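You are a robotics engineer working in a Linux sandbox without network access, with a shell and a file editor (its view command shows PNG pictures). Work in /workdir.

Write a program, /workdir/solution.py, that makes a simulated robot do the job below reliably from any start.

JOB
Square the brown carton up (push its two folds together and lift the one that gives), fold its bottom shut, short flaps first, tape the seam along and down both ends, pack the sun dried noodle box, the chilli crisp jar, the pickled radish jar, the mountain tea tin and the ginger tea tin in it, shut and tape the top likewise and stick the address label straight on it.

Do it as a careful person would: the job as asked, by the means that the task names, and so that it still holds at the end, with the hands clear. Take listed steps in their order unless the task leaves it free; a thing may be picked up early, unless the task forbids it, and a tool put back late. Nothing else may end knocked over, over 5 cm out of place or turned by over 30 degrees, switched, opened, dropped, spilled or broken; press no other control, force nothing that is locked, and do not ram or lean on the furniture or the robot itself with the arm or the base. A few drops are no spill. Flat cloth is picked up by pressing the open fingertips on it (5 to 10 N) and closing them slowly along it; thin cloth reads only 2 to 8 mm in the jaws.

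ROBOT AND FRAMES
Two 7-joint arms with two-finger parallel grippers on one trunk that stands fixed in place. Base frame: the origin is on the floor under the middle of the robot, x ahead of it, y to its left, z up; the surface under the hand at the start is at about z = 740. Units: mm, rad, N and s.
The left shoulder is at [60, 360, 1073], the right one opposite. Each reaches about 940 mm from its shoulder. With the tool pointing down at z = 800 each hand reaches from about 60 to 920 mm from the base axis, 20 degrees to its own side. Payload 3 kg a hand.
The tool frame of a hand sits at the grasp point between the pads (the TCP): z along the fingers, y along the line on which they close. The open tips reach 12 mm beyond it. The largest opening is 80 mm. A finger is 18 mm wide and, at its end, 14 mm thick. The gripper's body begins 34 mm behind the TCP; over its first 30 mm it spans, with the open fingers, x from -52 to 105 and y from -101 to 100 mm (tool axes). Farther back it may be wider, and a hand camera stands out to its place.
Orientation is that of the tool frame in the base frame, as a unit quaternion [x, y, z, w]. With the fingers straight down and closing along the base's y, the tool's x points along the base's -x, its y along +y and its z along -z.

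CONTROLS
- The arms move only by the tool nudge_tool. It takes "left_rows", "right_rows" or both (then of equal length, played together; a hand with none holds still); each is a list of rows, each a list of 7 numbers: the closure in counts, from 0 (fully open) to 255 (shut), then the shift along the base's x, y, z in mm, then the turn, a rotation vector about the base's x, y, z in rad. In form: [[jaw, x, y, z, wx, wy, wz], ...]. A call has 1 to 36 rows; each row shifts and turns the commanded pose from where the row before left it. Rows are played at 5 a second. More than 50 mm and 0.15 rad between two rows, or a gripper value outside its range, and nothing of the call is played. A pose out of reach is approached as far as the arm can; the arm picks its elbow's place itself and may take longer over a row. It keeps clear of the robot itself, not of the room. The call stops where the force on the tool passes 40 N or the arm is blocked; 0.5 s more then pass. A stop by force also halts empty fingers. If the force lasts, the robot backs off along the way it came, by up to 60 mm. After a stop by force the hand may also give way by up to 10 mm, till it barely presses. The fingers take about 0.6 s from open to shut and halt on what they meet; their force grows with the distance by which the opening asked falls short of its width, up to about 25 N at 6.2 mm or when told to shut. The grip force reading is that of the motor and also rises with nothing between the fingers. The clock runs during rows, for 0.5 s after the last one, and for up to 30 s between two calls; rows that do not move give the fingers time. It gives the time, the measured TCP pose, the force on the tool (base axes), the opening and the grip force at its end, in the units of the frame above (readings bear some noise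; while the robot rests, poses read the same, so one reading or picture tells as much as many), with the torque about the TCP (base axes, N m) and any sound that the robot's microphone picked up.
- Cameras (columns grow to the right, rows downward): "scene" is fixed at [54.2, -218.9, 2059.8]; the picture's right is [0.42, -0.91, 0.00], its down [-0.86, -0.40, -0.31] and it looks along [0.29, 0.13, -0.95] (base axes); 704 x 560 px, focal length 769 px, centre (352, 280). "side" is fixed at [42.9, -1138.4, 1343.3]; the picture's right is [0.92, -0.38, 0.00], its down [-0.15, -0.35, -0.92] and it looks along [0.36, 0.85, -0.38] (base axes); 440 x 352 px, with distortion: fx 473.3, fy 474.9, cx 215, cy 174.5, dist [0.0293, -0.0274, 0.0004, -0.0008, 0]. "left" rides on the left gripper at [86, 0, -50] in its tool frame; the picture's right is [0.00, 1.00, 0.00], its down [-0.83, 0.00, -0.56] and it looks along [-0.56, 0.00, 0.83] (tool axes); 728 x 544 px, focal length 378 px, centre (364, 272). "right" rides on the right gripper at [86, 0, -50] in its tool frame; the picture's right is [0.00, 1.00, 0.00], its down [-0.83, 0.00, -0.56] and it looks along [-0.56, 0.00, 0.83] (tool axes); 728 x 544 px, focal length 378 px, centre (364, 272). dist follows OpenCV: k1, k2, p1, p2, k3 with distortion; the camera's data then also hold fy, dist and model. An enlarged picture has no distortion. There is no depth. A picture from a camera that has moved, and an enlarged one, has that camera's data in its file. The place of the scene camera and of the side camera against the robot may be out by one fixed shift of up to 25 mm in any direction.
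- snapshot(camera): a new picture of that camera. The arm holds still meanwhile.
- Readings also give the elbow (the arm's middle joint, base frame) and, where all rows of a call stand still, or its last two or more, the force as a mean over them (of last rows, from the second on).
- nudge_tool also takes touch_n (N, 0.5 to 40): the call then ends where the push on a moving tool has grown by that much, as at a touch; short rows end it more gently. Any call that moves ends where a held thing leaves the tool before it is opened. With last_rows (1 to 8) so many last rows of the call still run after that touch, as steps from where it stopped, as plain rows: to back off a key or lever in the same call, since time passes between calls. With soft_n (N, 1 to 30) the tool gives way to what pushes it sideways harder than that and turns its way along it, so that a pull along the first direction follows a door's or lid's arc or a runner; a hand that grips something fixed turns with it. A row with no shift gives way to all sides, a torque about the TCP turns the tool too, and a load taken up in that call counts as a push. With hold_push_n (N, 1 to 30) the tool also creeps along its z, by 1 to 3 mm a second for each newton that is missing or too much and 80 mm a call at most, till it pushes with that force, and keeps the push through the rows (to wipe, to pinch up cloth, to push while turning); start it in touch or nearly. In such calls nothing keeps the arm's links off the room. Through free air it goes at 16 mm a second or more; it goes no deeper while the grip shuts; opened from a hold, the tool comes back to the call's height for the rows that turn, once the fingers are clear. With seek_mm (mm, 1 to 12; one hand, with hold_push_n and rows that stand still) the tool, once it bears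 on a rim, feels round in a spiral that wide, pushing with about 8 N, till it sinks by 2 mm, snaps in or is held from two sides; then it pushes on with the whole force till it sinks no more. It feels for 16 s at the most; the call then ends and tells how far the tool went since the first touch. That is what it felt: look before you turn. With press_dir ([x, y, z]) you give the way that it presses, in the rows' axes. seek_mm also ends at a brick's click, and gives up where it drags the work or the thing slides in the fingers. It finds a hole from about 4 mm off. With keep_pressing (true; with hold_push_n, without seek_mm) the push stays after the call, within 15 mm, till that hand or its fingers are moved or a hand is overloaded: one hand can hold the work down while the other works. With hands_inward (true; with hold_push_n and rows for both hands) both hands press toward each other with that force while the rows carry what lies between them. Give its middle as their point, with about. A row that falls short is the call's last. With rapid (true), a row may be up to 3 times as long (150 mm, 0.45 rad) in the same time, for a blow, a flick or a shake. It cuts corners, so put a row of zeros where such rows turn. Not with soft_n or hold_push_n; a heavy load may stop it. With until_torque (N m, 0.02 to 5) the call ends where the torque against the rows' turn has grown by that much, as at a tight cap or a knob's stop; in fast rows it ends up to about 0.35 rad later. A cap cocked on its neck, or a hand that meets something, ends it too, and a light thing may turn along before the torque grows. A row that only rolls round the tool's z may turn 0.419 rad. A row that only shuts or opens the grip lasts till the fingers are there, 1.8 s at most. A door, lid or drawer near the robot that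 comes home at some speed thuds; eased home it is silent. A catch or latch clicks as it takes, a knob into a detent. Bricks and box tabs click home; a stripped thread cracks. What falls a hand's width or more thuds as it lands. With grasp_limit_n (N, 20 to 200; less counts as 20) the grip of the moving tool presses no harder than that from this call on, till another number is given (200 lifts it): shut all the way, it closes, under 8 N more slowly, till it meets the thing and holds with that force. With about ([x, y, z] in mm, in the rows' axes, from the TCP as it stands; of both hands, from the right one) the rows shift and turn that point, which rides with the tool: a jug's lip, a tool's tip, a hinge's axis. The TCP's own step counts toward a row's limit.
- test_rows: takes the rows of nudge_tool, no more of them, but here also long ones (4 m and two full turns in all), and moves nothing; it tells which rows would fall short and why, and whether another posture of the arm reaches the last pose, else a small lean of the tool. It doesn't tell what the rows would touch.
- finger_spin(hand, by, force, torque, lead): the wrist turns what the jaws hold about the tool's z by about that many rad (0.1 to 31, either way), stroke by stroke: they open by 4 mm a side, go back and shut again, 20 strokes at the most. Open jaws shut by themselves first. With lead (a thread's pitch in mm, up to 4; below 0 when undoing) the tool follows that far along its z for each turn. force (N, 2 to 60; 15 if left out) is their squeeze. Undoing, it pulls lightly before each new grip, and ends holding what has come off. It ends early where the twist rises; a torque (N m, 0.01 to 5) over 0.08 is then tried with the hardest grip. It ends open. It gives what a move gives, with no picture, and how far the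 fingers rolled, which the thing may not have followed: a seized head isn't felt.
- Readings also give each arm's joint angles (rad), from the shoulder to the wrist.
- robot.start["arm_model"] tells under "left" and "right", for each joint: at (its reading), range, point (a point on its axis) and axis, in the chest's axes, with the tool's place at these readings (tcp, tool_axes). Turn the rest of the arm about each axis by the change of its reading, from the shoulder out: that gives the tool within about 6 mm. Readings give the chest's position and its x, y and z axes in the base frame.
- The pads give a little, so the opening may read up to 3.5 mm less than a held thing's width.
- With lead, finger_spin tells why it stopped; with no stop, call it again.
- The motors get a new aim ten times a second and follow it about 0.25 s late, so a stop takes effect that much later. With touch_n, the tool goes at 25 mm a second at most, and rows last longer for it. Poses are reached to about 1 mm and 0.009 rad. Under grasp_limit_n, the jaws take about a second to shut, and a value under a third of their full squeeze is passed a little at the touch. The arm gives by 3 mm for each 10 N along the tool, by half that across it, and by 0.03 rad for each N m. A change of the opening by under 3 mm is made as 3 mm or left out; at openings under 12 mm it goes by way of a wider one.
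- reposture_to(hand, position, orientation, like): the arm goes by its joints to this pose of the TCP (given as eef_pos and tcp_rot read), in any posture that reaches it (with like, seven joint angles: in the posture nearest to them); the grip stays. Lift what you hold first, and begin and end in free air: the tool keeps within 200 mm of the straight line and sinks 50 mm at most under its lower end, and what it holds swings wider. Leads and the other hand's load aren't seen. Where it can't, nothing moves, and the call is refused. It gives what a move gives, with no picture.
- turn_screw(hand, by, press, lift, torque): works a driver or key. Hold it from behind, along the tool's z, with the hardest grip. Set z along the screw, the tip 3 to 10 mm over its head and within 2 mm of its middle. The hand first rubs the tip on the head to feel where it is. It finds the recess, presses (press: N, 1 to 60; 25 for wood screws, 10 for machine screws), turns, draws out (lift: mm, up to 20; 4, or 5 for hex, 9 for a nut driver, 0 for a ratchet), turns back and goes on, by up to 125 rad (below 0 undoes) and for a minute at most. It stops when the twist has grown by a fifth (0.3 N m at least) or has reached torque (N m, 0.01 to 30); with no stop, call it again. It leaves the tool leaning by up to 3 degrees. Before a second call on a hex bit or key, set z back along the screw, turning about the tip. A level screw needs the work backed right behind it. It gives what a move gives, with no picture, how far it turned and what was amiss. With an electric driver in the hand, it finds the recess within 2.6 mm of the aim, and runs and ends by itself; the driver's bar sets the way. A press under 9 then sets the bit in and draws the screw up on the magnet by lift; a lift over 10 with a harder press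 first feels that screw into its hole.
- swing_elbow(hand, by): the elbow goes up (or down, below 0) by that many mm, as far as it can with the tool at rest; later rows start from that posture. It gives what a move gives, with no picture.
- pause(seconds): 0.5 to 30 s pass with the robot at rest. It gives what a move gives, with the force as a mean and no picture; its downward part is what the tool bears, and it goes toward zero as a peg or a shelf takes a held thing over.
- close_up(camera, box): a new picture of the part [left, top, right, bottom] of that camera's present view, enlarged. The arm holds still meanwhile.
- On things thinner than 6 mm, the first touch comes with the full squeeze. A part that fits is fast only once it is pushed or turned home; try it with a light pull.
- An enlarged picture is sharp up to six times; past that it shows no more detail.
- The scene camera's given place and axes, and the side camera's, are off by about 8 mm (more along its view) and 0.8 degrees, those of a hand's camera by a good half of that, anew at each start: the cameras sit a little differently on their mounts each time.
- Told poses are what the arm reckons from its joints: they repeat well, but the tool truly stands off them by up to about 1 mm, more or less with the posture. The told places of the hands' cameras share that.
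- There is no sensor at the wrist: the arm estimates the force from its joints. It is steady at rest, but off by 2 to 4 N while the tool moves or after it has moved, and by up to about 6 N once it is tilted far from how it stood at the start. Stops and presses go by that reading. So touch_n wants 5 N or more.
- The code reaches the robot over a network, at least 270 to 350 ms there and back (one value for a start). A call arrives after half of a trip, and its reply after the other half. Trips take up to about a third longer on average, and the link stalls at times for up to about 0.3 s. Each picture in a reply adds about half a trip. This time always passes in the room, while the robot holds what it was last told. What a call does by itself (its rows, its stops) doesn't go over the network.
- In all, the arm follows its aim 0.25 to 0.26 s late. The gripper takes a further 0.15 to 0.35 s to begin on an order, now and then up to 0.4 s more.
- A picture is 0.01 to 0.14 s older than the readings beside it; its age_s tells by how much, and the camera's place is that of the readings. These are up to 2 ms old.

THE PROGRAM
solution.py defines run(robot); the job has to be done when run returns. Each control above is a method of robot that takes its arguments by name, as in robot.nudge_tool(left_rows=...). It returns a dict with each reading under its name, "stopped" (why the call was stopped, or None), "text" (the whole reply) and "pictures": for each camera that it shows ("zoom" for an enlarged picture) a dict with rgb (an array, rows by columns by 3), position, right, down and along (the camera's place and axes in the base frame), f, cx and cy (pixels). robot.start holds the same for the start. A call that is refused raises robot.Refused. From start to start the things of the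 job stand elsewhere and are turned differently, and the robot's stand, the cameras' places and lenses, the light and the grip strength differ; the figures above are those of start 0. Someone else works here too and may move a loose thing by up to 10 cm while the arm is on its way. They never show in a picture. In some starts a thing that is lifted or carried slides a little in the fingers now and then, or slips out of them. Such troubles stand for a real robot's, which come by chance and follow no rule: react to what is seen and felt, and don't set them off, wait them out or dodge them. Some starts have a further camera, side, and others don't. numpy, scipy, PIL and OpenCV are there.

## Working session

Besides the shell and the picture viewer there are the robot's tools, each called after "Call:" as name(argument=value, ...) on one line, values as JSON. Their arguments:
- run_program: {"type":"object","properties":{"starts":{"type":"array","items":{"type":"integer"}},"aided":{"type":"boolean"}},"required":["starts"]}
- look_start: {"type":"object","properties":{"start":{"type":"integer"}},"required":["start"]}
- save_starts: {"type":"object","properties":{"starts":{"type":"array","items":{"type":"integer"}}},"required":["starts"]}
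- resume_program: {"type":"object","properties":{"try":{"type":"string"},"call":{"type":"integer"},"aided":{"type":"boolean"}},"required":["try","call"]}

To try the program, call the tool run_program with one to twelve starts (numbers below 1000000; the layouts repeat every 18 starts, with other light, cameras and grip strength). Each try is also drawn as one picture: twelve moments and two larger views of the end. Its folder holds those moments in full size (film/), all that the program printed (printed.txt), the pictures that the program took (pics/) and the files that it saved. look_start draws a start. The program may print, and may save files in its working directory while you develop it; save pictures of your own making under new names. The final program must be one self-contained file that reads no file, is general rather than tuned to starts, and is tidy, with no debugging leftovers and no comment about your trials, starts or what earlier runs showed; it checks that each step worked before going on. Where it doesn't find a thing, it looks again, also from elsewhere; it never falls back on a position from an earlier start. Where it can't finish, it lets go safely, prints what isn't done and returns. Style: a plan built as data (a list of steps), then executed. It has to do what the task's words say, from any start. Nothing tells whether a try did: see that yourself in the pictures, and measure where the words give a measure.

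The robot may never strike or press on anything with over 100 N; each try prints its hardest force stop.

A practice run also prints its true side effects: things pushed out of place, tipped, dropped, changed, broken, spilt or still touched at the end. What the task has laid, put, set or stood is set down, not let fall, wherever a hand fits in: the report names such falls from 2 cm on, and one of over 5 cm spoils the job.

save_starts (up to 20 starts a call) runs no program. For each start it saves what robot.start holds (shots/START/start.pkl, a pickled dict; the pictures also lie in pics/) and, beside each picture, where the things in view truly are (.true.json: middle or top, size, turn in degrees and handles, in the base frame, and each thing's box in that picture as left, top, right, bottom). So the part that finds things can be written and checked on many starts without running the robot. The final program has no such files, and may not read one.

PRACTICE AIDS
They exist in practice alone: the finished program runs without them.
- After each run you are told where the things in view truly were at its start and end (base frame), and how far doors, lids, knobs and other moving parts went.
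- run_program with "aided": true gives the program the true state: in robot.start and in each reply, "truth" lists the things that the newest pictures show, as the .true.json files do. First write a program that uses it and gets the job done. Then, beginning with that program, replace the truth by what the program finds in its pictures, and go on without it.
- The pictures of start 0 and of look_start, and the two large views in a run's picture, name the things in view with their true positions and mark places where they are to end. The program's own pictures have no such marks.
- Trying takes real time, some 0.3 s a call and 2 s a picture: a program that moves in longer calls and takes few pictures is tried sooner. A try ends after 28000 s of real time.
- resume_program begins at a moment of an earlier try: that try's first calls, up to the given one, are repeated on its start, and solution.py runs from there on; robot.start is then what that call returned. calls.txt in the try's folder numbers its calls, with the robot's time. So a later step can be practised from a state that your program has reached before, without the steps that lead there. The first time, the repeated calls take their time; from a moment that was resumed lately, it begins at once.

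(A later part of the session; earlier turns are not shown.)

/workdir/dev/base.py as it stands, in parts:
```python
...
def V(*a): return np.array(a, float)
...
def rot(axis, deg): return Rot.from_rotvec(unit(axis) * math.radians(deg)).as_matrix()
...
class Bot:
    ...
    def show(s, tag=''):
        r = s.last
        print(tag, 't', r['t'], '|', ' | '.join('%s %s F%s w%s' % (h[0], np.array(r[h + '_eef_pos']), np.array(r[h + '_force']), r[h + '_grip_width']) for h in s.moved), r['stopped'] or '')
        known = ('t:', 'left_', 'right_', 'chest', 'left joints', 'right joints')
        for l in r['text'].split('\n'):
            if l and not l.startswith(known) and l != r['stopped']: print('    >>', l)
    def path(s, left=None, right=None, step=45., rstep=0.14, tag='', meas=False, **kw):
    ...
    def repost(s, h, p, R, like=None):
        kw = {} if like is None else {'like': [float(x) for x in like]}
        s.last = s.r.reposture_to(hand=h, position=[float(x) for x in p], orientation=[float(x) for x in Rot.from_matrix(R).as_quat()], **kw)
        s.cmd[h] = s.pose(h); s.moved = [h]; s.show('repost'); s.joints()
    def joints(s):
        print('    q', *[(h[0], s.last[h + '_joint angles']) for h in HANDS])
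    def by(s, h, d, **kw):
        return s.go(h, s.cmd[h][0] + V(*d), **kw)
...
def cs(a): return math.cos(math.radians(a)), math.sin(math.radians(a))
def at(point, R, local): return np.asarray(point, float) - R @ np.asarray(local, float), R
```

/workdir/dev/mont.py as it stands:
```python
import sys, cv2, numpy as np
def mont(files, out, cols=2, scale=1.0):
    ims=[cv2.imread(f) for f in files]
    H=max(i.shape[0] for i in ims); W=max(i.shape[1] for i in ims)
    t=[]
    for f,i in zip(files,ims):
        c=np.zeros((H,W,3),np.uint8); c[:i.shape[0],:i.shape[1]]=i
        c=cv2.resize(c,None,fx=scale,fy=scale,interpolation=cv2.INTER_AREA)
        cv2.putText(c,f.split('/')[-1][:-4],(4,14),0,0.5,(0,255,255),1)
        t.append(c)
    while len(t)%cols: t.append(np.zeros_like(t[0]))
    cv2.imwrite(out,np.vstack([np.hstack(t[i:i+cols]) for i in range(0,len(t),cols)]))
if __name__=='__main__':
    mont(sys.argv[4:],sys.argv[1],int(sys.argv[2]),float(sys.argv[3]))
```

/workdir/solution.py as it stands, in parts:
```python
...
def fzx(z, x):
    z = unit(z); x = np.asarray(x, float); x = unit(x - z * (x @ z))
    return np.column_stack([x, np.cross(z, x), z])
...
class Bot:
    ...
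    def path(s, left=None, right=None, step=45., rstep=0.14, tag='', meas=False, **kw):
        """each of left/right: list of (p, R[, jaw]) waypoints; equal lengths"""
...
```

Call:
run_program(starts=[11], aided=true)

```text
start 11: the program crashed; ended at 0 s after 0 calls; force stops 0; side effects: none; picture: runs/024_start11/film.png
truly, at the start (base frame, mm): brown carton middle [378.0, -52.0, 742.0], turned -90.0 degrees; sun dried noodle box middle [630.0, -45.0, 760.0], turned -90.0 degrees; brown carton inside top [336.0, -52.0, 813.0], turned -90.0 degrees; chilli crisp jar middle [311.0, 208.0, 772.0], turned -33.0 degrees; pickled radish jar middle [332.0, 110.0, 772.0], turned 99.0 degrees; mountain tea tin middle [460.0, 184.0, 774.0], turned -88.0 degrees; ginger tea tin middle [518.0, 116.0, 774.0], turned -79.0 degrees; address label middle [625.0, 143.0, 815.0], turned -86.0 degrees; carton leaflet middle [774.0, -150.0, 873.0], turned -90.0 degrees; brown carton back top flap middle [462.0, -192.0, 751.0], turned to 0.0 degrees (shut 90.0, open 0.0); red tape gun middle [500.0, -369.0, 769.0], turned 7.0 degrees; brown carton right top flap middle [458.0, -222.0, 744.0], turned to -0.0 degrees (shut 90.0, open 0.0); brown carton front top flap middle [461.0, -52.0, 742.0], turned to 0.0 degrees (shut 90.0, open 0.0); brown carton left top flap middle [457.0, -22.0, 748.0], turned to 0.0 degrees (shut 90.0, open 0.0); brown carton back wall middle [378.0, -192.0, 751.0], turned to 178.0 degrees (shut 90.0, open 0.0); brown carton right wall middle [378.0, -222.0, 744.0], turned to 2.0 degrees (shut 90.0, open 0.0)
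truly, at the end (base frame, mm): brown carton middle [378.0, -52.0, 742.0], turned -90.0 degrees; sun dried noodle box middle [630.0, -45.0, 760.0], turned -90.0 degrees; brown carton inside top [336.0, -52.0, 813.0], turned -90.0 degrees; chilli crisp jar middle [311.0, 208.0, 772.0], turned -33.0 degrees; pickled radish jar middle [332.0, 110.0, 772.0], turned 99.0 degrees; mountain tea tin middle [460.0, 184.0, 774.0], turned -88.0 degrees; ginger tea tin middle [518.0, 116.0, 774.0], turned -79.0 degrees; address label middle [625.0, 143.0, 815.0], turned -86.0 degrees; carton leaflet middle [774.0, -150.0, 873.0], turned -90.0 degrees; brown carton back top flap middle [462.0, -192.0, 751.0], turned to 0.0 degrees (shut 90.0, open 0.0); red tape gun middle [500.0, -369.0, 769.0], turned 7.0 degrees; brown carton right top flap middle [458.0, -222.0, 744.0], turned to -0.0 degrees (shut 90.0, open 0.0); brown carton front top flap middle [461.0, -52.0, 742.0], turned to 0.0 degrees (shut 90.0, open 0.0); brown carton left top flap middle [457.0, -22.0, 748.0], turned to 0.0 degrees (shut 90.0, open 0.0); brown carton back wall middle [378.0, -192.0, 751.0], turned to 178.0 degrees (shut 90.0, open 0.0); brown carton right wall middle [378.0, -222.0, 744.0], turned to 2.0 degrees (shut 90.0, open 0.0)
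truly, parts that move: brown carton back top flap turns from 90 (shut) to 0 (open) degrees: 0 at the start, 0 to 0 on the way, 0 at the end; brown carton right top flap turns from 90 (shut) to 0 (open) degrees: -0 at the start, -0 to -0 on the way, -0 at the end; brown carton front top flap turns from 90 (shut) to 0 (open) degrees: 0 at the start, 0 to 0 on the way, 0 at the end; brown carton left top flap turns from 90 (shut) to 0 (open) degrees: 0 at the start, 0 to 0 on the way, 0 at the end; brown carton back wall turns from 90 (shut) to 0 (open) degrees: 178 at the start, 178 to 178 on the way, 178 at the end; brown carton right wall turns from 90 (shut) to 0 (open) degrees: 2 at the start, 2 to 2 on the way, 2 at the end
Traceback (most recent call last):
  File "solution.py", line 100, in run
    b.path(left=[([378, 62, 900], RL, 255), ([378, 62, 770], RL), ([378, 62, 754], RL)], right=[([378, -200, 900], fzx(-Z, -X), 255)])
    ~~~~~~^^^^^^^^^^^^^^^^^^^^^^^^^^^^^^^^^^^^^^^^^^^^^^^^^^^^^^^^^^^^^^^^^^^^^^^^^^^^^^^^^^^^^^^^^^^^^^^^^^^^^^^^^^^^^^^^^^^^^^^^^^^^
  File "solution.py", line 52, in path
    w = way[h][i]
        ~~~~~~^^^
IndexError: list index out of range
```

```bash
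cd /workdir; grep RES runs/024_start11/printed.txt
```

```text
(no output)
```

```bash
cd /workdir; python3 - <<'E'
s=open('solution.py').read()
s=s.replace(", ([378, 62, 754], RL)], right=[([378, -200, 900], fzx(-Z, -X), 255)])",", ([378, 62, 754], RL)]); b.path(right=[([378, -220, 900], fzx(-Z, -X), 255)])")
open('solution.py','w').write(s)
E
```

```text
(no output)
```

Call:
run_program(starts=[11], aided=true)

```text
start 11: the program ran to its end; ended at 107 s after 77 calls; force stops 2, the hardest at 42 N; side effects: none; picture: runs/025_start11/film.png
truly, at the start (base frame, mm): brown carton middle [378.0, -52.0, 742.0], turned -90.0 degrees; sun dried noodle box middle [630.0, -45.0, 760.0], turned -90.0 degrees; brown carton inside top [336.0, -52.0, 813.0], turned -90.0 degrees; chilli crisp jar middle [311.0, 208.0, 772.0], turned -33.0 degrees; pickled radish jar middle [332.0, 110.0, 772.0], turned 99.0 degrees; mountain tea tin middle [460.0, 184.0, 774.0], turned -88.0 degrees; ginger tea tin middle [518.0, 116.0, 774.0], turned -79.0 degrees; address label middle [625.0, 143.0, 815.0], turned -86.0 degrees; carton leaflet middle [774.0, -150.0, 873.0], turned -90.0 degrees; brown carton back top flap middle [462.0, -192.0, 751.0], turned to 0.0 degrees (shut 90.0, open 0.0); red tape gun middle [500.0, -369.0, 769.0], turned 7.0 degrees; brown carton right top flap middle [458.0, -222.0, 744.0], turned to -0.0 degrees (shut 90.0, open 0.0); brown carton front top flap middle [461.0, -52.0, 742.0], turned to 0.0 degrees (shut 90.0, open 0.0); brown carton left top flap middle [457.0, -22.0, 748.0], turned to 0.0 degrees (shut 90.0, open 0.0); brown carton back wall middle [378.0, -192.0, 751.0], turned to 178.0 degrees (shut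 90.0, open 0.0); brown carton right wall middle [378.0, -222.0, 744.0], turned to 2.0 degrees (shut 90.0, open 0.0)
truly, at the end (base frame, mm): sun dried noodle box middle [630.0, -45.0, 760.0], turned -90.0 degrees; brown carton inside top [335.0, -54.0, 814.0], turned -89.0 degrees; chilli crisp jar middle [311.0, 208.0, 772.0], turned -33.0 degrees; pickled radish jar middle [332.0, 110.0, 772.0], turned 99.0 degrees; mountain tea tin middle [460.0, 184.0, 774.0], turned -88.0 degrees; ginger tea tin middle [518.0, 116.0, 774.0], turned -79.0 degrees; address label middle [625.0, 143.0, 815.0], turned -86.0 degrees; brown carton back wall middle [379.0, -194.0, 751.0], turned to 178.0 degrees (shut 90.0, open 0.0); brown carton right wall middle [379.0, -224.0, 744.0], turned to 2.0 degrees (shut 90.0, open 0.0); brown carton back top flap middle [463.0, -193.0, 751.0], turned to 0.0 degrees (shut 90.0, open 0.0); brown carton left wall middle [377.0, -24.0, 748.0], turned to 2.0 degrees (shut 90.0, open 0.0); brown carton right top flap middle [459.0, -223.0, 744.0], turned to 0.0 degrees (shut 90.0, open 0.0); brown carton back bottom flap middle [295.0, -195.0, 751.0], turned to 0.0 degrees (shut 90.0, open 0.0); brown carton right bottom flap middle [299.0, -225.0, 744.0], turned to 0.0 degrees (shut 90.0, open 0.0); brown carton left top flap middle [457.0, -23.0, 748.0], turned to 0.0 degrees (shut 90.0, open 0.0); brown carton left bottom flap middle [297.0, -25.0, 748.0], turned to 0.0 degrees (shut 90.0, open 0.0)
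truly, parts that move: brown carton back top flap turns from 90 (shut) to 0 (open) degrees: 0 at the start, 0 to 0 on the way, 0 at the end; brown carton right top flap turns from 90 (shut) to 0 (open) degrees: -0 at the start, -0 to -0 on the way, 0 at the end; brown carton front top flap turns from 90 (shut) to 0 (open) degrees: 0 at the start, 0 to 0 on the way, 0 at the end; brown carton left top flap turns from 90 (shut) to 0 (open) degrees: 0 at the start, 0 to 0 on the way, 0 at the end; brown carton back wall turns from 90 (shut) to 0 (open) degrees: 178 at the start, 178 to 178 on the way, 178 at the end; brown carton right wall turns from 90 (shut) to 0 (open) degrees: 2 at the start, 2 to 2 on the way, 2 at the end; brown carton left wall turns from 90 (shut) to 0 (open) degrees: 2 at the start, 2 to 2 on the way, 2 at the end; brown carton left bottom flap turns from 90 (shut) to 0 (open) degrees: 0 at the start, 0 to 0 on the way, 0 at the end
RES flat press [-1.1 -4.1  7.7] [336.0, -54.0, 817.0]
RES    [-0.4 -5.3  7.4] left [-0.1  0.6  0. ] [336.0, -49.0, 817.0]
    off right [ 0.2 -3.   3.1] 0.008
RES    [-0.2 -9.7  8.2] left [0.9 4.7 0.4] [336.0, -46.0, 817.0]
    off right [ 0.1 -2.8  3. ] 0.006
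RES    [-0.2 -9.3  8.8] left [0.9 5.4 0.7] [336.0, -46.0, 817.0]
    off right [ 0.5 -3.2  3.1] 0.007
RES    [-2.1 -9.1  9.4] left [0.9 5.6 0.9] [336.0, -46.0, 817.0]
    off right [-0.3 -0.2 10.7] 0.01
RES edge30 press [ 3.8 -6.8 39. ] [336.0, -56.0, 817.0]
    off right [-0.1 -5.8 11.4] 0.009
RES    [-0.4 -2.2  6.9] left [-0.9  1.6  1.2] [335.0, -55.0, 817.0]
RES    [-0.5 -3.2  6.9] left [-0.9  1.8  1. ] [335.0, -50.0, 817.0]
RES    [ 0.1 -6.3  8.3] left [-0.4  4.9  0.7] [335.0, -48.0, 817.0]
RES    [ 0.4 -6.3  8.1] left [0.1 5.5 0.4] [336.0, -47.0, 817.0]
    off right [ 0.2  0.  11.1] 0.004
RES edge+30 press [-1.1 -2.   3.7] [335.0, -56.0, 817.0]
RES    [-1.4 -4.   6. ] left [-0.2 -1.3 -2.5] [335.0, -52.0, 817.0]
RES    [-1.8 -6.2  6.5] left [-0.9  0.9  0.5] [335.0, -48.0, 817.0]
RES    [ 0.8 -5.4  4.1] left [0.5 2.1 1.2] [335.0, -48.0, 817.0]
RES    [-1.5 -6.7  5.4] left [0.3 2.3 1.4] [335.0, -48.0, 817.0]
```

```bash
cd /workdir; grep RES runs/025_start11/printed.txt
```

```text
RES flat press [-1.1 -4.1  7.7] [336.0, -54.0, 817.0]
RES    [-0.4 -5.3  7.4] left [-0.1  0.6  0. ] [336.0, -49.0, 817.0]
RES    [-0.2 -9.7  8.2] left [0.9 4.7 0.4] [336.0, -46.0, 817.0]
RES    [-0.2 -9.3  8.8] left [0.9 5.4 0.7] [336.0, -46.0, 817.0]
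RES    [-2.1 -9.1  9.4] left [0.9 5.6 0.9] [336.0, -46.0, 817.0]
RES edge30 press [ 3.8 -6.8 39. ] [336.0, -56.0, 817.0]
RES    [-0.4 -2.2  6.9] left [-0.9  1.6  1.2] [335.0, -55.0, 817.0]
RES    [-0.5 -3.2  6.9] left [-0.9  1.8  1. ] [335.0, -50.0, 817.0]
RES    [ 0.1 -6.3  8.3] left [-0.4  4.9  0.7] [335.0, -48.0, 817.0]
RES    [ 0.4 -6.3  8.1] left [0.1 5.5 0.4] [336.0, -47.0, 817.0]
RES edge+30 press [-1.1 -2.   3.7] [335.0, -56.0, 817.0]
RES    [-1.4 -4.   6. ] left [-0.2 -1.3 -2.5] [335.0, -52.0, 817.0]
RES    [-1.8 -6.2  6.5] left [-0.9  0.9  0.5] [335.0, -48.0, 817.0]
RES    [ 0.8 -5.4  4.1] left [0.5 2.1 1.2] [335.0, -48.0, 817.0]
RES    [-1.5 -6.7  5.4] left [0.3 2.3 1.4] [335.0, -48.0, 817.0]
```

```bash
cd /workdir; cat > dev/tip.py <<'E'
def tip(b, cen, half, cen2, grip, r0=-45, e=30, jaw=80, pre=4.5, outline=None, snap=None, rp=0):
    """cen: carton centre; half: half width across the hands; grip: (x, z) of the contact from the centre; outline: corners (x, z) from the centre"""
    def pose(phi, c, gap, up=0):
        Q = rot(Y, phi); out = {}
        ce, se = cs(e)
        R = Q @ rot(Y, r0) @ fzx(V(0, -ce, -se), Z)
        out['left'] = at(c + Q @ V(grip[0], half + gap, grip[1]) + up * Z, R, [8, 0, 12]) + (jaw,)
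        R = rot(Y, rp * (phi - 45)) @ rot(Z, 12) @ fzx(V(0, ce, -se), Z)
        k = min((V(8, 12, 12), V(8, -12, 12)), key=lambda v: -(R @ v)[1])
        out['right'] = at(c + Q @ V(grip[0], -half - gap, grip[1]) + up * Z, R, k) + (255,)
        return out
    def run(lst, **kw):
        b.path(left=[p['left'] for p in lst], right=[p['right'] for p in lst], **kw)
    P = pose(0, cen, 60, 130)
    b.repost('left', *P['left'][:2], [0.46, 0.07, 0.09, 2.7, 2.3, 1., -0.68]); b.repost('right', *P['right'][:2], [0.8, 0, -0.6, 2.8, 1.8, 1.1, 0])
    run([pose(0, cen, 40, 90), pose(0, cen, 25), pose(0, cen, 8)]); b.joints()
    run([pose(0, cen, -pre)], step=3)
    lst = []
    for phi in np.linspace(0, 90, 16):
        c = cen + (cen2 - cen) * phi / 90
        c[2] = 740 + 10 - min((rot(Y, phi) @ V(x, 0, z))[2] for x, z in outline)
        lst.append(pose(phi, c, -pre))
    run(lst[:8], step=20)
    if snap: snap()
    run(lst[8:], step=20)
    if snap: snap()
    run([pose(90, cen2 + 1 * Z, -pre)], step=3)
    run([pose(90, cen2, 10)], step=3); b.joints()
    run([pose(90, cen2, 40, 10), pose(90, cen2, 80, 110)])
E
cat dev/base.py dev/tip.py > solution.py; cat >> solution.py <<'E'
def run(robot):
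    b = Bot(robot)
    snap = lambda: b.snap('side', ('inside', 'left'), box=[40, 100, 330, 340])
    b.by('right', [0, -60, 80])
    tip(b, V(378, -114, 814), 104, V(440, -114, 856), (-5, 20), outline=[(x, z) for x in (-116, 116) for z in (-74, 74)], snap=snap)
    snap()
    b.snap('scene', ('carton',))
E
```

```text
(no output)
```

Call:
resume_program(try="runs/022_start11", call=44, aided=true)

```text
start 11: the program ran to its end; ended at 121 s after 14 calls; force stops 0; side effects: none; picture: runs/026_start11/film.png
truly, at the start (base frame, mm): brown carton middle [378.0, -52.0, 742.0], turned -90.0 degrees; sun dried noodle box middle [630.0, -45.0, 760.0], turned -90.0 degrees; brown carton inside top [336.0, -52.0, 813.0], turned -90.0 degrees; chilli crisp jar middle [311.0, 208.0, 772.0], turned -33.0 degrees; pickled radish jar middle [332.0, 110.0, 772.0], turned 99.0 degrees; mountain tea tin middle [460.0, 184.0, 774.0], turned -88.0 degrees; ginger tea tin middle [518.0, 116.0, 774.0], turned -79.0 degrees; address label middle [625.0, 143.0, 815.0], turned -86.0 degrees; carton leaflet middle [774.0, -150.0, 873.0], turned -90.0 degrees; brown carton back top flap middle [462.0, -192.0, 751.0], turned to 0.0 degrees (shut 90.0, open 0.0); red tape gun middle [500.0, -369.0, 769.0], turned 7.0 degrees; brown carton right top flap middle [458.0, -222.0, 744.0], turned to -0.0 degrees (shut 90.0, open 0.0); brown carton front top flap middle [461.0, -52.0, 742.0], turned to 0.0 degrees (shut 90.0, open 0.0); brown carton left top flap middle [457.0, -22.0, 748.0], turned to 0.0 degrees (shut 90.0, open 0.0); brown carton back wall middle [378.0, -192.0, 751.0], turned to 178.0 degrees (shut 90.0, open 0.0); brown carton right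 wall middle [378.0, -222.0, 744.0], turned to 2.0 degrees (shut 90.0, open 0.0)
truly, at the end (base frame, mm): brown carton middle [391.0, -63.0, 742.0], turned -79.0 degrees; sun dried noodle box middle [630.0, -45.0, 760.0], turned -90.0 degrees; chilli crisp jar middle [311.0, 208.0, 772.0], turned -33.0 degrees; pickled radish jar middle [371.0, 225.0, 772.0], turned 99.0 degrees; mountain tea tin middle [442.0, 225.0, 774.0], turned -90.0 degrees; ginger tea tin middle [505.0, 225.0, 774.0], turned -90.0 degrees; address label middle [625.0, 143.0, 815.0], turned -86.0 degrees; brown carton left top flap middle [457.0, 18.0, 806.0], turned to 1.4 degrees (shut 90.0, open 0.0); brown carton left wall middle [378.0, 4.0, 806.0], turned to 61.7 degrees (shut 90.0, open 0.0); brown carton right wall middle [416.0, -195.0, 804.0], turned to 61.7 degrees (shut 90.0, open 0.0); brown carton back wall middle [403.0, -128.0, 869.0], turned to 118.3 degrees (shut 90.0, open 0.0); brown carton right top flap middle [495.0, -181.0, 804.0], turned to -0.0 degrees (shut 90.0, open 0.0); red tape gun middle [500.0, -369.0, 769.0], turned 7.0 degrees; brown carton back top flap middle [486.0, -112.0, 869.0], turned to 0.5 degrees (shut 90.0, open 0.0); brown carton right bottom flap middle [337.0, -210.0, 804.0], turned to 0.0 degrees (shut 90.0, open 0.0); brown carton back bottom flap middle [321.0, -143.0, 869.0], turned to 0.1 degrees (shut 90.0, open 0.0)
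truly, parts that move: brown carton back top flap turns from 90 (shut) to 0 (open) degrees: 0 at the start, 0 to 0.5 on the way, 0.5 at the end; brown carton right top flap turns from 90 (shut) to 0 (open) degrees: -0 at the start, -0 to -0 on the way, -0 at the end; brown carton front top flap turns from 90 (shut) to 0 (open) degrees: 0 at the start, 0 to 1.3 on the way, 1.3 at the end; brown carton left top flap turns from 90 (shut) to 0 (open) degrees: 0 at the start, 0 to 1.4 on the way, 1.4 at the end; brown carton back wall turns from 90 (shut) to 0 (open) degrees: 178 at the start, 90.4 to 178 on the way, 118.3 at the end; brown carton right wall turns from 90 (shut) to 0 (open) degrees: 2 at the start, 2 to 89.6 on the way, 61.7 at the end; brown carton right bottom flap turns from 90 (shut) to 0 (open) degrees: 0 at the start, 0 to 0 on the way, 0 at the end; brown carton back bottom flap turns from 90 (shut) to 0 (open) degrees: 0.1 at the start, 0.1 to 0.1 on the way, 0.1 at the end
 t 96.5 | r [ 377.5 -338.6 1036. ] F[-0.1  0.4  0.3] w0.0 
    >> stops so far: 2, the hardest at 60 N
repost t 102.6 | l [374.2  64.6 963. ] F[-0.6 -0.5 -2.8] w0.0 
    >> stops so far: 2, the hardest at 60 N
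    q ('l', [0.738, -0.251, -0.127, 2.848, 2.344, 0.759, -0.478]) ('r', [0.515, -0.827, -0.576, 2.82, -0.188, 1.033, 0.192])
repost t 105.1 | r [ 364.7 -294.4  962.9] F[-0.2  1.4  0.4] w0.0 
    >> stops so far: 2, the hardest at 60 N
    q ('l', [0.738, -0.251, -0.126, 2.847, 2.344, 0.759, -0.476]) ('r', [-0.138, -0.215, -0.14, 2.747, 0.874, 1.372, 0.559])
 t 107.0 | l [373.2  11.9 833.6] F[ 0.1  0.  -2.1] w54.7 | r [ 363.4 -242.6  833.3] F[-0.1  1.7  0.6] w0.0 
    >> stops so far: 2, the hardest at 60 N
    q ('l', [0.757, 0.288, -0.065, 2.684, 2.611, 1.075, -0.744]) ('r', [-0.03, 0.202, -0.035, 2.709, 1.182, 1.129, 0.243])
 t 108.8 | l [373.2   3.9 832.8] F[ 0.5  9.1 -2.7] w54.7 | r [ 365.  -233.9  833.4] F[ 1.6 -6.6  1.4] w0.0 
    >> stops so far: 2, the hardest at 60 N
    off left [-0.5  4.  -0.5] 0.008
    off right [ 0.7 -3.8  0.3] 0.004
 t 111.3 | l [415.7   0.1 899.6] F[ 0.3 -0.9 -0.8] w54.7 | r [ 407.8 -230.2  900.6] F[0.7 1.6 1. ] w0.0 
    >> stops so far: 2, the hardest at 60 N
   SNAP C left bottom -0.0; C left top -0.0; C left wall 78.4
 t 114.4 | l [459.4  -0.7 871. ] F[ 1.4 -1.2  1.4] w54.7 | r [ 451.8 -230.   870.6] F[1.9 1.6 1.5] w0.0 
    >> stops so far: 2, the hardest at 60 N
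   SNAP C left top 1.4; C left wall 52.3
 t 116.3 | l [458.6  -0.3 861.5] F[ 2.5 -3.2 -0.3] w54.7 | r [ 451.5 -230.1  861.5] F[2.9 2.3 1.8] w0.0 
    >> stops so far: 2, the hardest at 60 N
 t 118.2 | l [459.1  14.4 860.4] F[ 0.9 -2.6  0. ] w54.7 | r [ 451.6 -244.8  860.1] F[2.1 3.3 2.1] w0.0 
    >> stops so far: 2, the hardest at 60 N
    q ('l', [0.525, 0.476, -0.134, 2.217, 1.452, 1.292, 1.332]) ('r', [-0.037, 0.269, -0.035, 2.477, 1.114, 1.201, 0.407])
 t 119.9 | l [458.2  84.2 970.1] F[ 1.1 -1.8 -2.1] w54.7 | r [ 451.  -315.4  970.5] F[2.2 3.5 0.5] w0.0 
    >> stops so far: 2, the hardest at 60 N
   SNAP C left top 1.4; C left wall 61.7
   SNAP C [391.0, -63.0, 742.0] y-79.0 t0; C back bottom 0.1; C back top 0.5; C back wall 118.3; C left top 1.4; C left wall 61.7; C right bottom 0.0; C right top -0.0; C right wall 61.7
```

```bash
cd /workdir; R=runs/026_start11/pics; python3 dev/mont.py pics/m.png 3 1 $(ls $R/*zoom.png | tail -3)
```

```text
(no output)
```

View /workdir/pics/m.png

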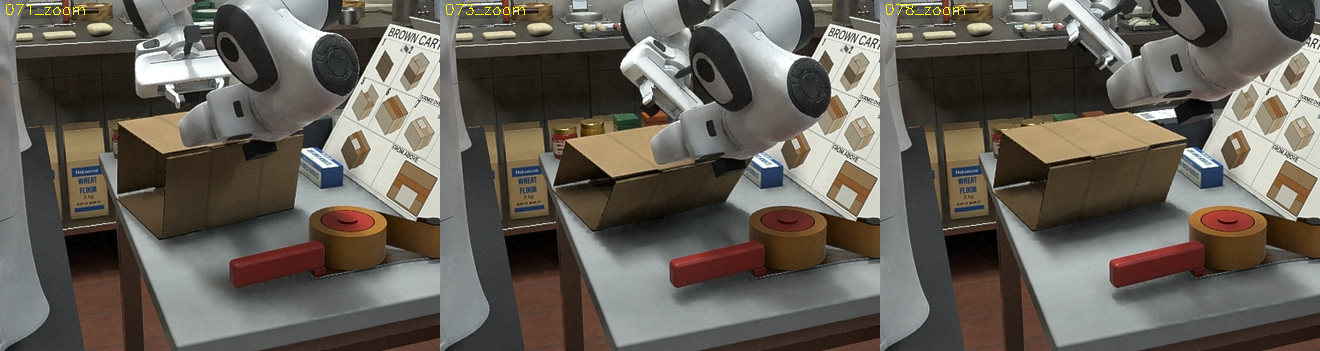

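```bash
cd /workdir; python3 - <<'E'
s=open('dev/tip.py').read()
s=s.replace("""    run(lst[:8], step=20)
    if snap: snap()
    run(lst[8:], step=20)
    if snap: snap()
""","""    if fine:
        for l in lst[:fine]:
            run([l], step=6); snap()
        return
    run(lst[:8], step=20)
    if snap: snap()
    run(lst[8:], step=20)
    if snap: snap()
""").replace("rp=0):","rp=0, fine=0):")
open('dev/tip.py','w').write(s)
s=open('dev/base.py').read()
s=s.replace("if l and not l.startswith(known) and","if l and not l.startswith(known + ('stops so far', 'hardest press')) and")
open('dev/base.py','w').write(s)
E
cat dev/base.py dev/tip.py > solution.py; cat >> solution.py <<'E'
def run(robot):
    b = Bot(robot)
    def snap():
        b.snap('side', ('left wall',), box=[40, 100, 330, 340])
        print('      ', [(t['centre'], t.get('axis'), t.get('yaw'), t.get('tilt')) for n, t in b.T.items() if n in ('brown carton', 'brown carton back wall', 'brown carton back top flap')], b.last['left_ft_torque'], b.last['right_ft_torque'])
    b.by('right', [0, -60, 80])
    tip(b, V(378, -114, 814), 104, V(440, -114, 856), (-5, 20), outline=[(x, z) for x in (-116, 116) for z in (-74, 74)], snap=snap, fine=9)
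E
```

```text
(no output)
```

Call:
resume_program(try="runs/022_start11", call=44, aided=true)

```text
start 11: the program ran to its end; ended at 126 s after 23 calls; force stops 0; side effects: none; picture: runs/027_start11/film.png
truly, at the start (base frame, mm): brown carton middle [378.0, -52.0, 742.0], turned -90.0 degrees; sun dried noodle box middle [630.0, -45.0, 760.0], turned -90.0 degrees; brown carton inside top [336.0, -52.0, 813.0], turned -90.0 degrees; chilli crisp jar middle [311.0, 208.0, 772.0], turned -33.0 degrees; pickled radish jar middle [332.0, 110.0, 772.0], turned 99.0 degrees; mountain tea tin middle [460.0, 184.0, 774.0], turned -88.0 degrees; ginger tea tin middle [518.0, 116.0, 774.0], turned -79.0 degrees; address label middle [625.0, 143.0, 815.0], turned -86.0 degrees; carton leaflet middle [774.0, -150.0, 873.0], turned -90.0 degrees; brown carton back top flap middle [462.0, -192.0, 751.0], turned to 0.0 degrees (shut 90.0, open 0.0); red tape gun middle [500.0, -369.0, 769.0], turned 7.0 degrees; brown carton right top flap middle [458.0, -222.0, 744.0], turned to -0.0 degrees (shut 90.0, open 0.0); brown carton front top flap middle [461.0, -52.0, 742.0], turned to 0.0 degrees (shut 90.0, open 0.0); brown carton left top flap middle [457.0, -22.0, 748.0], turned to 0.0 degrees (shut 90.0, open 0.0); brown carton back wall middle [378.0, -192.0, 751.0], turned to 178.0 degrees (shut 90.0, open 0.0); brown carton right wall middle [378.0, -222.0, 744.0], turned to 2.0 degrees (shut 90.0, open 0.0)
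truly, at the end (base frame, mm): brown carton middle [386.0, -118.0, 742.0], turned -84.0 degrees; sun dried noodle box middle [630.0, -45.0, 760.0], turned -90.0 degrees; chilli crisp jar middle [311.0, 208.0, 772.0], turned -33.0 degrees; pickled radish jar middle [371.0, 225.0, 772.0], turned 99.0 degrees; mountain tea tin middle [442.0, 225.0, 774.0], turned -90.0 degrees; ginger tea tin middle [505.0, 225.0, 774.0], turned -90.0 degrees; address label middle [625.0, 143.0, 815.0], turned -86.0 degrees; brown carton right wall middle [398.0, -220.0, 814.0], turned to 89.4 degrees (shut 90.0, open 0.0); brown carton left top flap middle [455.0, -10.0, 814.0], turned to 1.1 degrees (shut 90.0, open 0.0); brown carton left wall middle [375.0, -18.0, 814.0], turned to 89.4 degrees (shut 90.0, open 0.0); brown carton right top flap middle [477.0, -211.0, 813.0], turned to 0.0 degrees (shut 90.0, open 0.0); brown carton back wall middle [386.0, -120.0, 885.0], turned to 90.6 degrees (shut 90.0, open 0.0); brown carton back top flap middle [470.0, -110.0, 885.0], turned to 0.1 degrees (shut 90.0, open 0.0); brown carton right bottom flap middle [318.0, -229.0, 813.0], turned to 0.0 degrees (shut 90.0, open 0.0); brown carton back bottom flap middle [303.0, -129.0, 885.0], turned to 0.2 degrees (shut 90.0, open 0.0); brown carton left bottom flap middle [296.0, -26.0, 814.0], turned to -0.0 degrees (shut 90.0, open 0.0)
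truly, parts that move: brown carton back top flap turns from 90 (shut) to 0 (open) degrees: 0 at the start, 0 to 0.1 on the way, 0.1 at the end; brown carton right top flap turns from 90 (shut) to 0 (open) degrees: -0 at the start, -0 to -0 on the way, 0 at the end; brown carton front top flap turns from 90 (shut) to 0 (open) degrees: 0 at the start, 0 to 0.9 on the way, 0.9 at the end; brown carton left top flap turns from 90 (shut) to 0 (open) degrees: 0 at the start, 0 to 1.1 on the way, 1.1 at the end; brown carton back wall turns from 90 (shut) to 0 (open) degrees: 178 at the start, 85.4 to 178 on the way, 90.6 at the end; brown carton right wall turns from 90 (shut) to 0 (open) degrees: 2 at the start, 2 to 94.6 on the way, 89.4 at the end; brown carton right bottom flap turns from 90 (shut) to 0 (open) degrees: 0 at the start, 0 to 0 on the way, 0 at the end; brown carton back bottom flap turns from 90 (shut) to 0 (open) degrees: 0.1 at the start, 0.1 to 0.2 on the way, 0.2 at the end
 left [-0.1  3.6  0.4] 0.006
    off right [ 0.6 -3.8  0. ] 0.005
   SNAP C left wall 89.4
       [([379.0, -114.0, 742.0], None, -89.0, 0), ([379.0, -115.0, 885.0], [-1.0, -0.02, 0.0], None, None), ([463.0, -113.0, 885.0], [-0.02, 1.0, 0.0], None, None)] [-0.36, 0.18, -0.22] [0.0, 0.28, 0.08]
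 t 116.0 | l [392.    3.5 875.3] F[-2.3  7.6 -1.9] w54.7 | r [ 383.1 -232.7  876.2] F[ 0.4 -4.   0.5] w0.0 
    off left [-0.2  3.6 -0.7] 0.005
   SNAP C left wall 91.7
       [([384.0, -117.0, 742.0], None, -86.0, 0), ([384.0, -113.0, 885.0], [-1.0, -0.07, 0.0], None, None), ([468.0, -107.0, 885.0], [-0.07, 1.0, 0.0], None, None)] [-0.32, 0.05, -0.24] [-0.11, -0.01, -0.24]
 t 117.8 | l [398.2   2.7 883.6] F[-2.   7.1 -3.4] w54.7 | r [ 388.9 -233.   884. ] F[ 3.  -4.   0.3] w0.0 
   SNAP C left wall 94.6
       [([387.0, -127.0, 743.0], None, -83.0, 1), ([386.0, -114.0, 886.0], [-0.99, -0.12, 0.0], None, None), ([469.0, -104.0, 886.0], [-0.12, 0.99, -0.01], None, None)] [-0.37, 0.06, -0.18] [-0.06, 0.17, -0.05]
 t 119.6 | l [403.7   2.8 890.3] F[-1.2  6.  -4.7] w54.7 | r [ 396.1 -233.1  891. ] F[ 3.2 -4.   0.8] w0.0 
    off left [-0.9  2.9 -0.7] 0.01
    off right [ 0.5 -3.   0. ] 0.004
   SNAP C left wall 94.6
       [([394.0, -127.0, 750.0], None, -83.0, 1), ([392.0, -114.0, 893.0], [-0.99, -0.12, 0.0], None, None), ([476.0, -103.0, 892.0], [-0.12, 0.99, -0.01], None, None)] [-0.37, 0.16, -0.27] [-0.37, 0.13, -0.11]
 t 121.4 | l [410.4   2.9 895.9] F[-1.6  7.1 -2.9] w54.7 | r [ 401.3 -232.6  895.6] F[ 0.6 -4.7  1.1] w0.0 
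    off left [-0.3  3.  -0.4] 0.004
   SNAP C left wall 91.4
       [([394.0, -120.0, 753.0], None, -83.0, 2), ([398.0, -114.0, 897.0], [-0.99, -0.12, 0.03], None, None), ([481.0, -103.0, 894.0], [-0.12, 0.99, -0.02], None, None)] [-0.28, 0.14, -0.13] [-0.26, -0.06, -0.29]
 t 123.2 | l [416.    2.8 899.8] F[ 0.9  6.1 -2.7] w54.7 | r [ 407.2 -232.3  900.2] F[ 1.1 -4.5  0.5] w0.0 
   SNAP C left wall 91.0
       [([385.0, -119.0, 759.0], None, -83.0, 8), ([404.0, -113.0, 902.0], [-0.98, -0.12, 0.13], None, None), ([486.0, -103.0, 891.0], [-0.13, 0.99, 0.0], None, None)] [-0.39, 0.11, -0.34] [-0.15, -0.06, -0.1]
 t 124.9 | l [421.9  -0.3 902.2] F[ 0.1 -0.2 -1.6] w54.7 | r [ 412.8 -230.3  901.8] F[-0.8  3.1  0.9] w0.0 
   SNAP C left wall 89.4
       [([386.0, -118.0, 742.0], None, -84.0, 0), ([386.0, -120.0, 885.0], [-0.99, -0.11, 0.0], None, None), ([470.0, -110.0, 885.0], [-0.11, 0.99, 0.0], None, None)] [-0.35, 0.04, -0.09] [-0.15, -0.06, -0.22]
```

```bash
cd /workdir; head -26 runs/027_start11/printed.txt | cut -c1-260; R=runs/027_start11/pics; python3 dev/mont.py pics/m.png 3 1 $(ls $R/*zoom.png | tail -9 | sed -n '1p;3p;5p;6p;7p;8p')
```

```text
 t 96.5 | r [ 377.5 -338.6 1036. ] F[-0.1  0.4  0.3] w0.0 
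repost t 102.6 | l [374.2  64.6 963. ] F[-0.6 -0.5 -2.8] w0.0 
    q ('l', [0.738, -0.251, -0.127, 2.848, 2.344, 0.759, -0.478]) ('r', [0.515, -0.827, -0.576, 2.82, -0.188, 1.033, 0.192])
repost t 105.1 | r [ 364.7 -294.4  962.9] F[-0.2  1.4  0.4] w0.0 
    q ('l', [0.738, -0.251, -0.126, 2.847, 2.344, 0.759, -0.476]) ('r', [-0.138, -0.215, -0.14, 2.747, 0.874, 1.372, 0.559])
 t 107.0 | l [373.2  11.9 833.6] F[ 0.1  0.  -2.1] w54.7 | r [ 363.4 -242.6  833.3] F[-0.1  1.7  0.6] w0.0 
    q ('l', [0.757, 0.288, -0.065, 2.684, 2.611, 1.075, -0.744]) ('r', [-0.03, 0.202, -0.035, 2.709, 1.182, 1.129, 0.243])
 t 108.8 | l [373.2   3.9 832.8] F[ 0.5  9.1 -2.7] w54.7 | r [ 365.  -233.9  833.4] F[ 1.6 -6.6  1.4] w0.0 
    off left [-0.5  4.  -0.5] 0.008
    off right [ 0.7 -3.8  0.3] 0.004
 t 110.1 | l [373.2   3.7 843.2] F[ 1.6  7.8 -1.7] w54.7 | r [ 364.  -233.6  843. ] F[ 0.8 -6.4  0.1] w0.0 
    off left [-0.5  3.8 -0.1] 0.006
    off right [-0.3 -3.5 -0.1] 0.005
   SNAP C left wall 89.5
       [([378.0, -114.0, 742.0], None, -89.0, 0), ([378.0, -115.0, 885.0], [-1.0, -0.01, 0.0], None, None), ([461.0, -114.0, 885.0], [-0.01, 1.0, 0.0], None, None)] [-0.23, 0.25, -0.31] [-0.04, 0.18, -0.1]
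 t 112.2 | l [380.    4.1 855.2] F[-0.8  9.3 -3.4] w54.7 | r [ 370.5 -233.4  855.1] F[ 1.4 -6.  -0.6] w0.0 
    off left [ 0.2  4.2 -0.2] 0.005
    off right [-0.  -3.3 -0.1] 0.005
   SNAP C left wall 89.4
       [([378.0, -113.0, 742.0], None, -89.0, 0), ([378.0, -115.0, 885.0], [-1.0, -0.01, 0.0], None, None), ([461.0, -114.0, 885.0], [-0.01, 1.0, 0.0], None, None)] [-0.37, 0.07, -0.24] [0.08, 0.26, 0.01]
 t 114.2 | l [385.9   3.5 866.7] F[-0.8  7.1 -0.5] w54.7 | r [ 377.4 -233.9  866.2] F[ 2.5 -5.7  0.2] w0.0 
    off left [-0.1  3.6  0.4] 0.006
    off right [ 0.6 -3.8  0. ] 0.005
   SNAP C left wall 89.4
       [([379.0, -114.0, 742.0], None, -89.0, 0), ([379.0, -115.0, 885.0], [-1.0, -0.02, 0.0], None, None), ([463.0, -113.0, 885.0], [-0.02, 1.0, 0.0], None, None)] [-0.36, 0.18, -0.22] [0.0, 0.28, 0.08]
 t 116.0 | l [392.    3.5 875.3] F[-2.3  7.6 -1.9] w54.7 | r [ 383.1 -232.7  876.2] F[ 0.4 -4.   0.5] w0.0 
```

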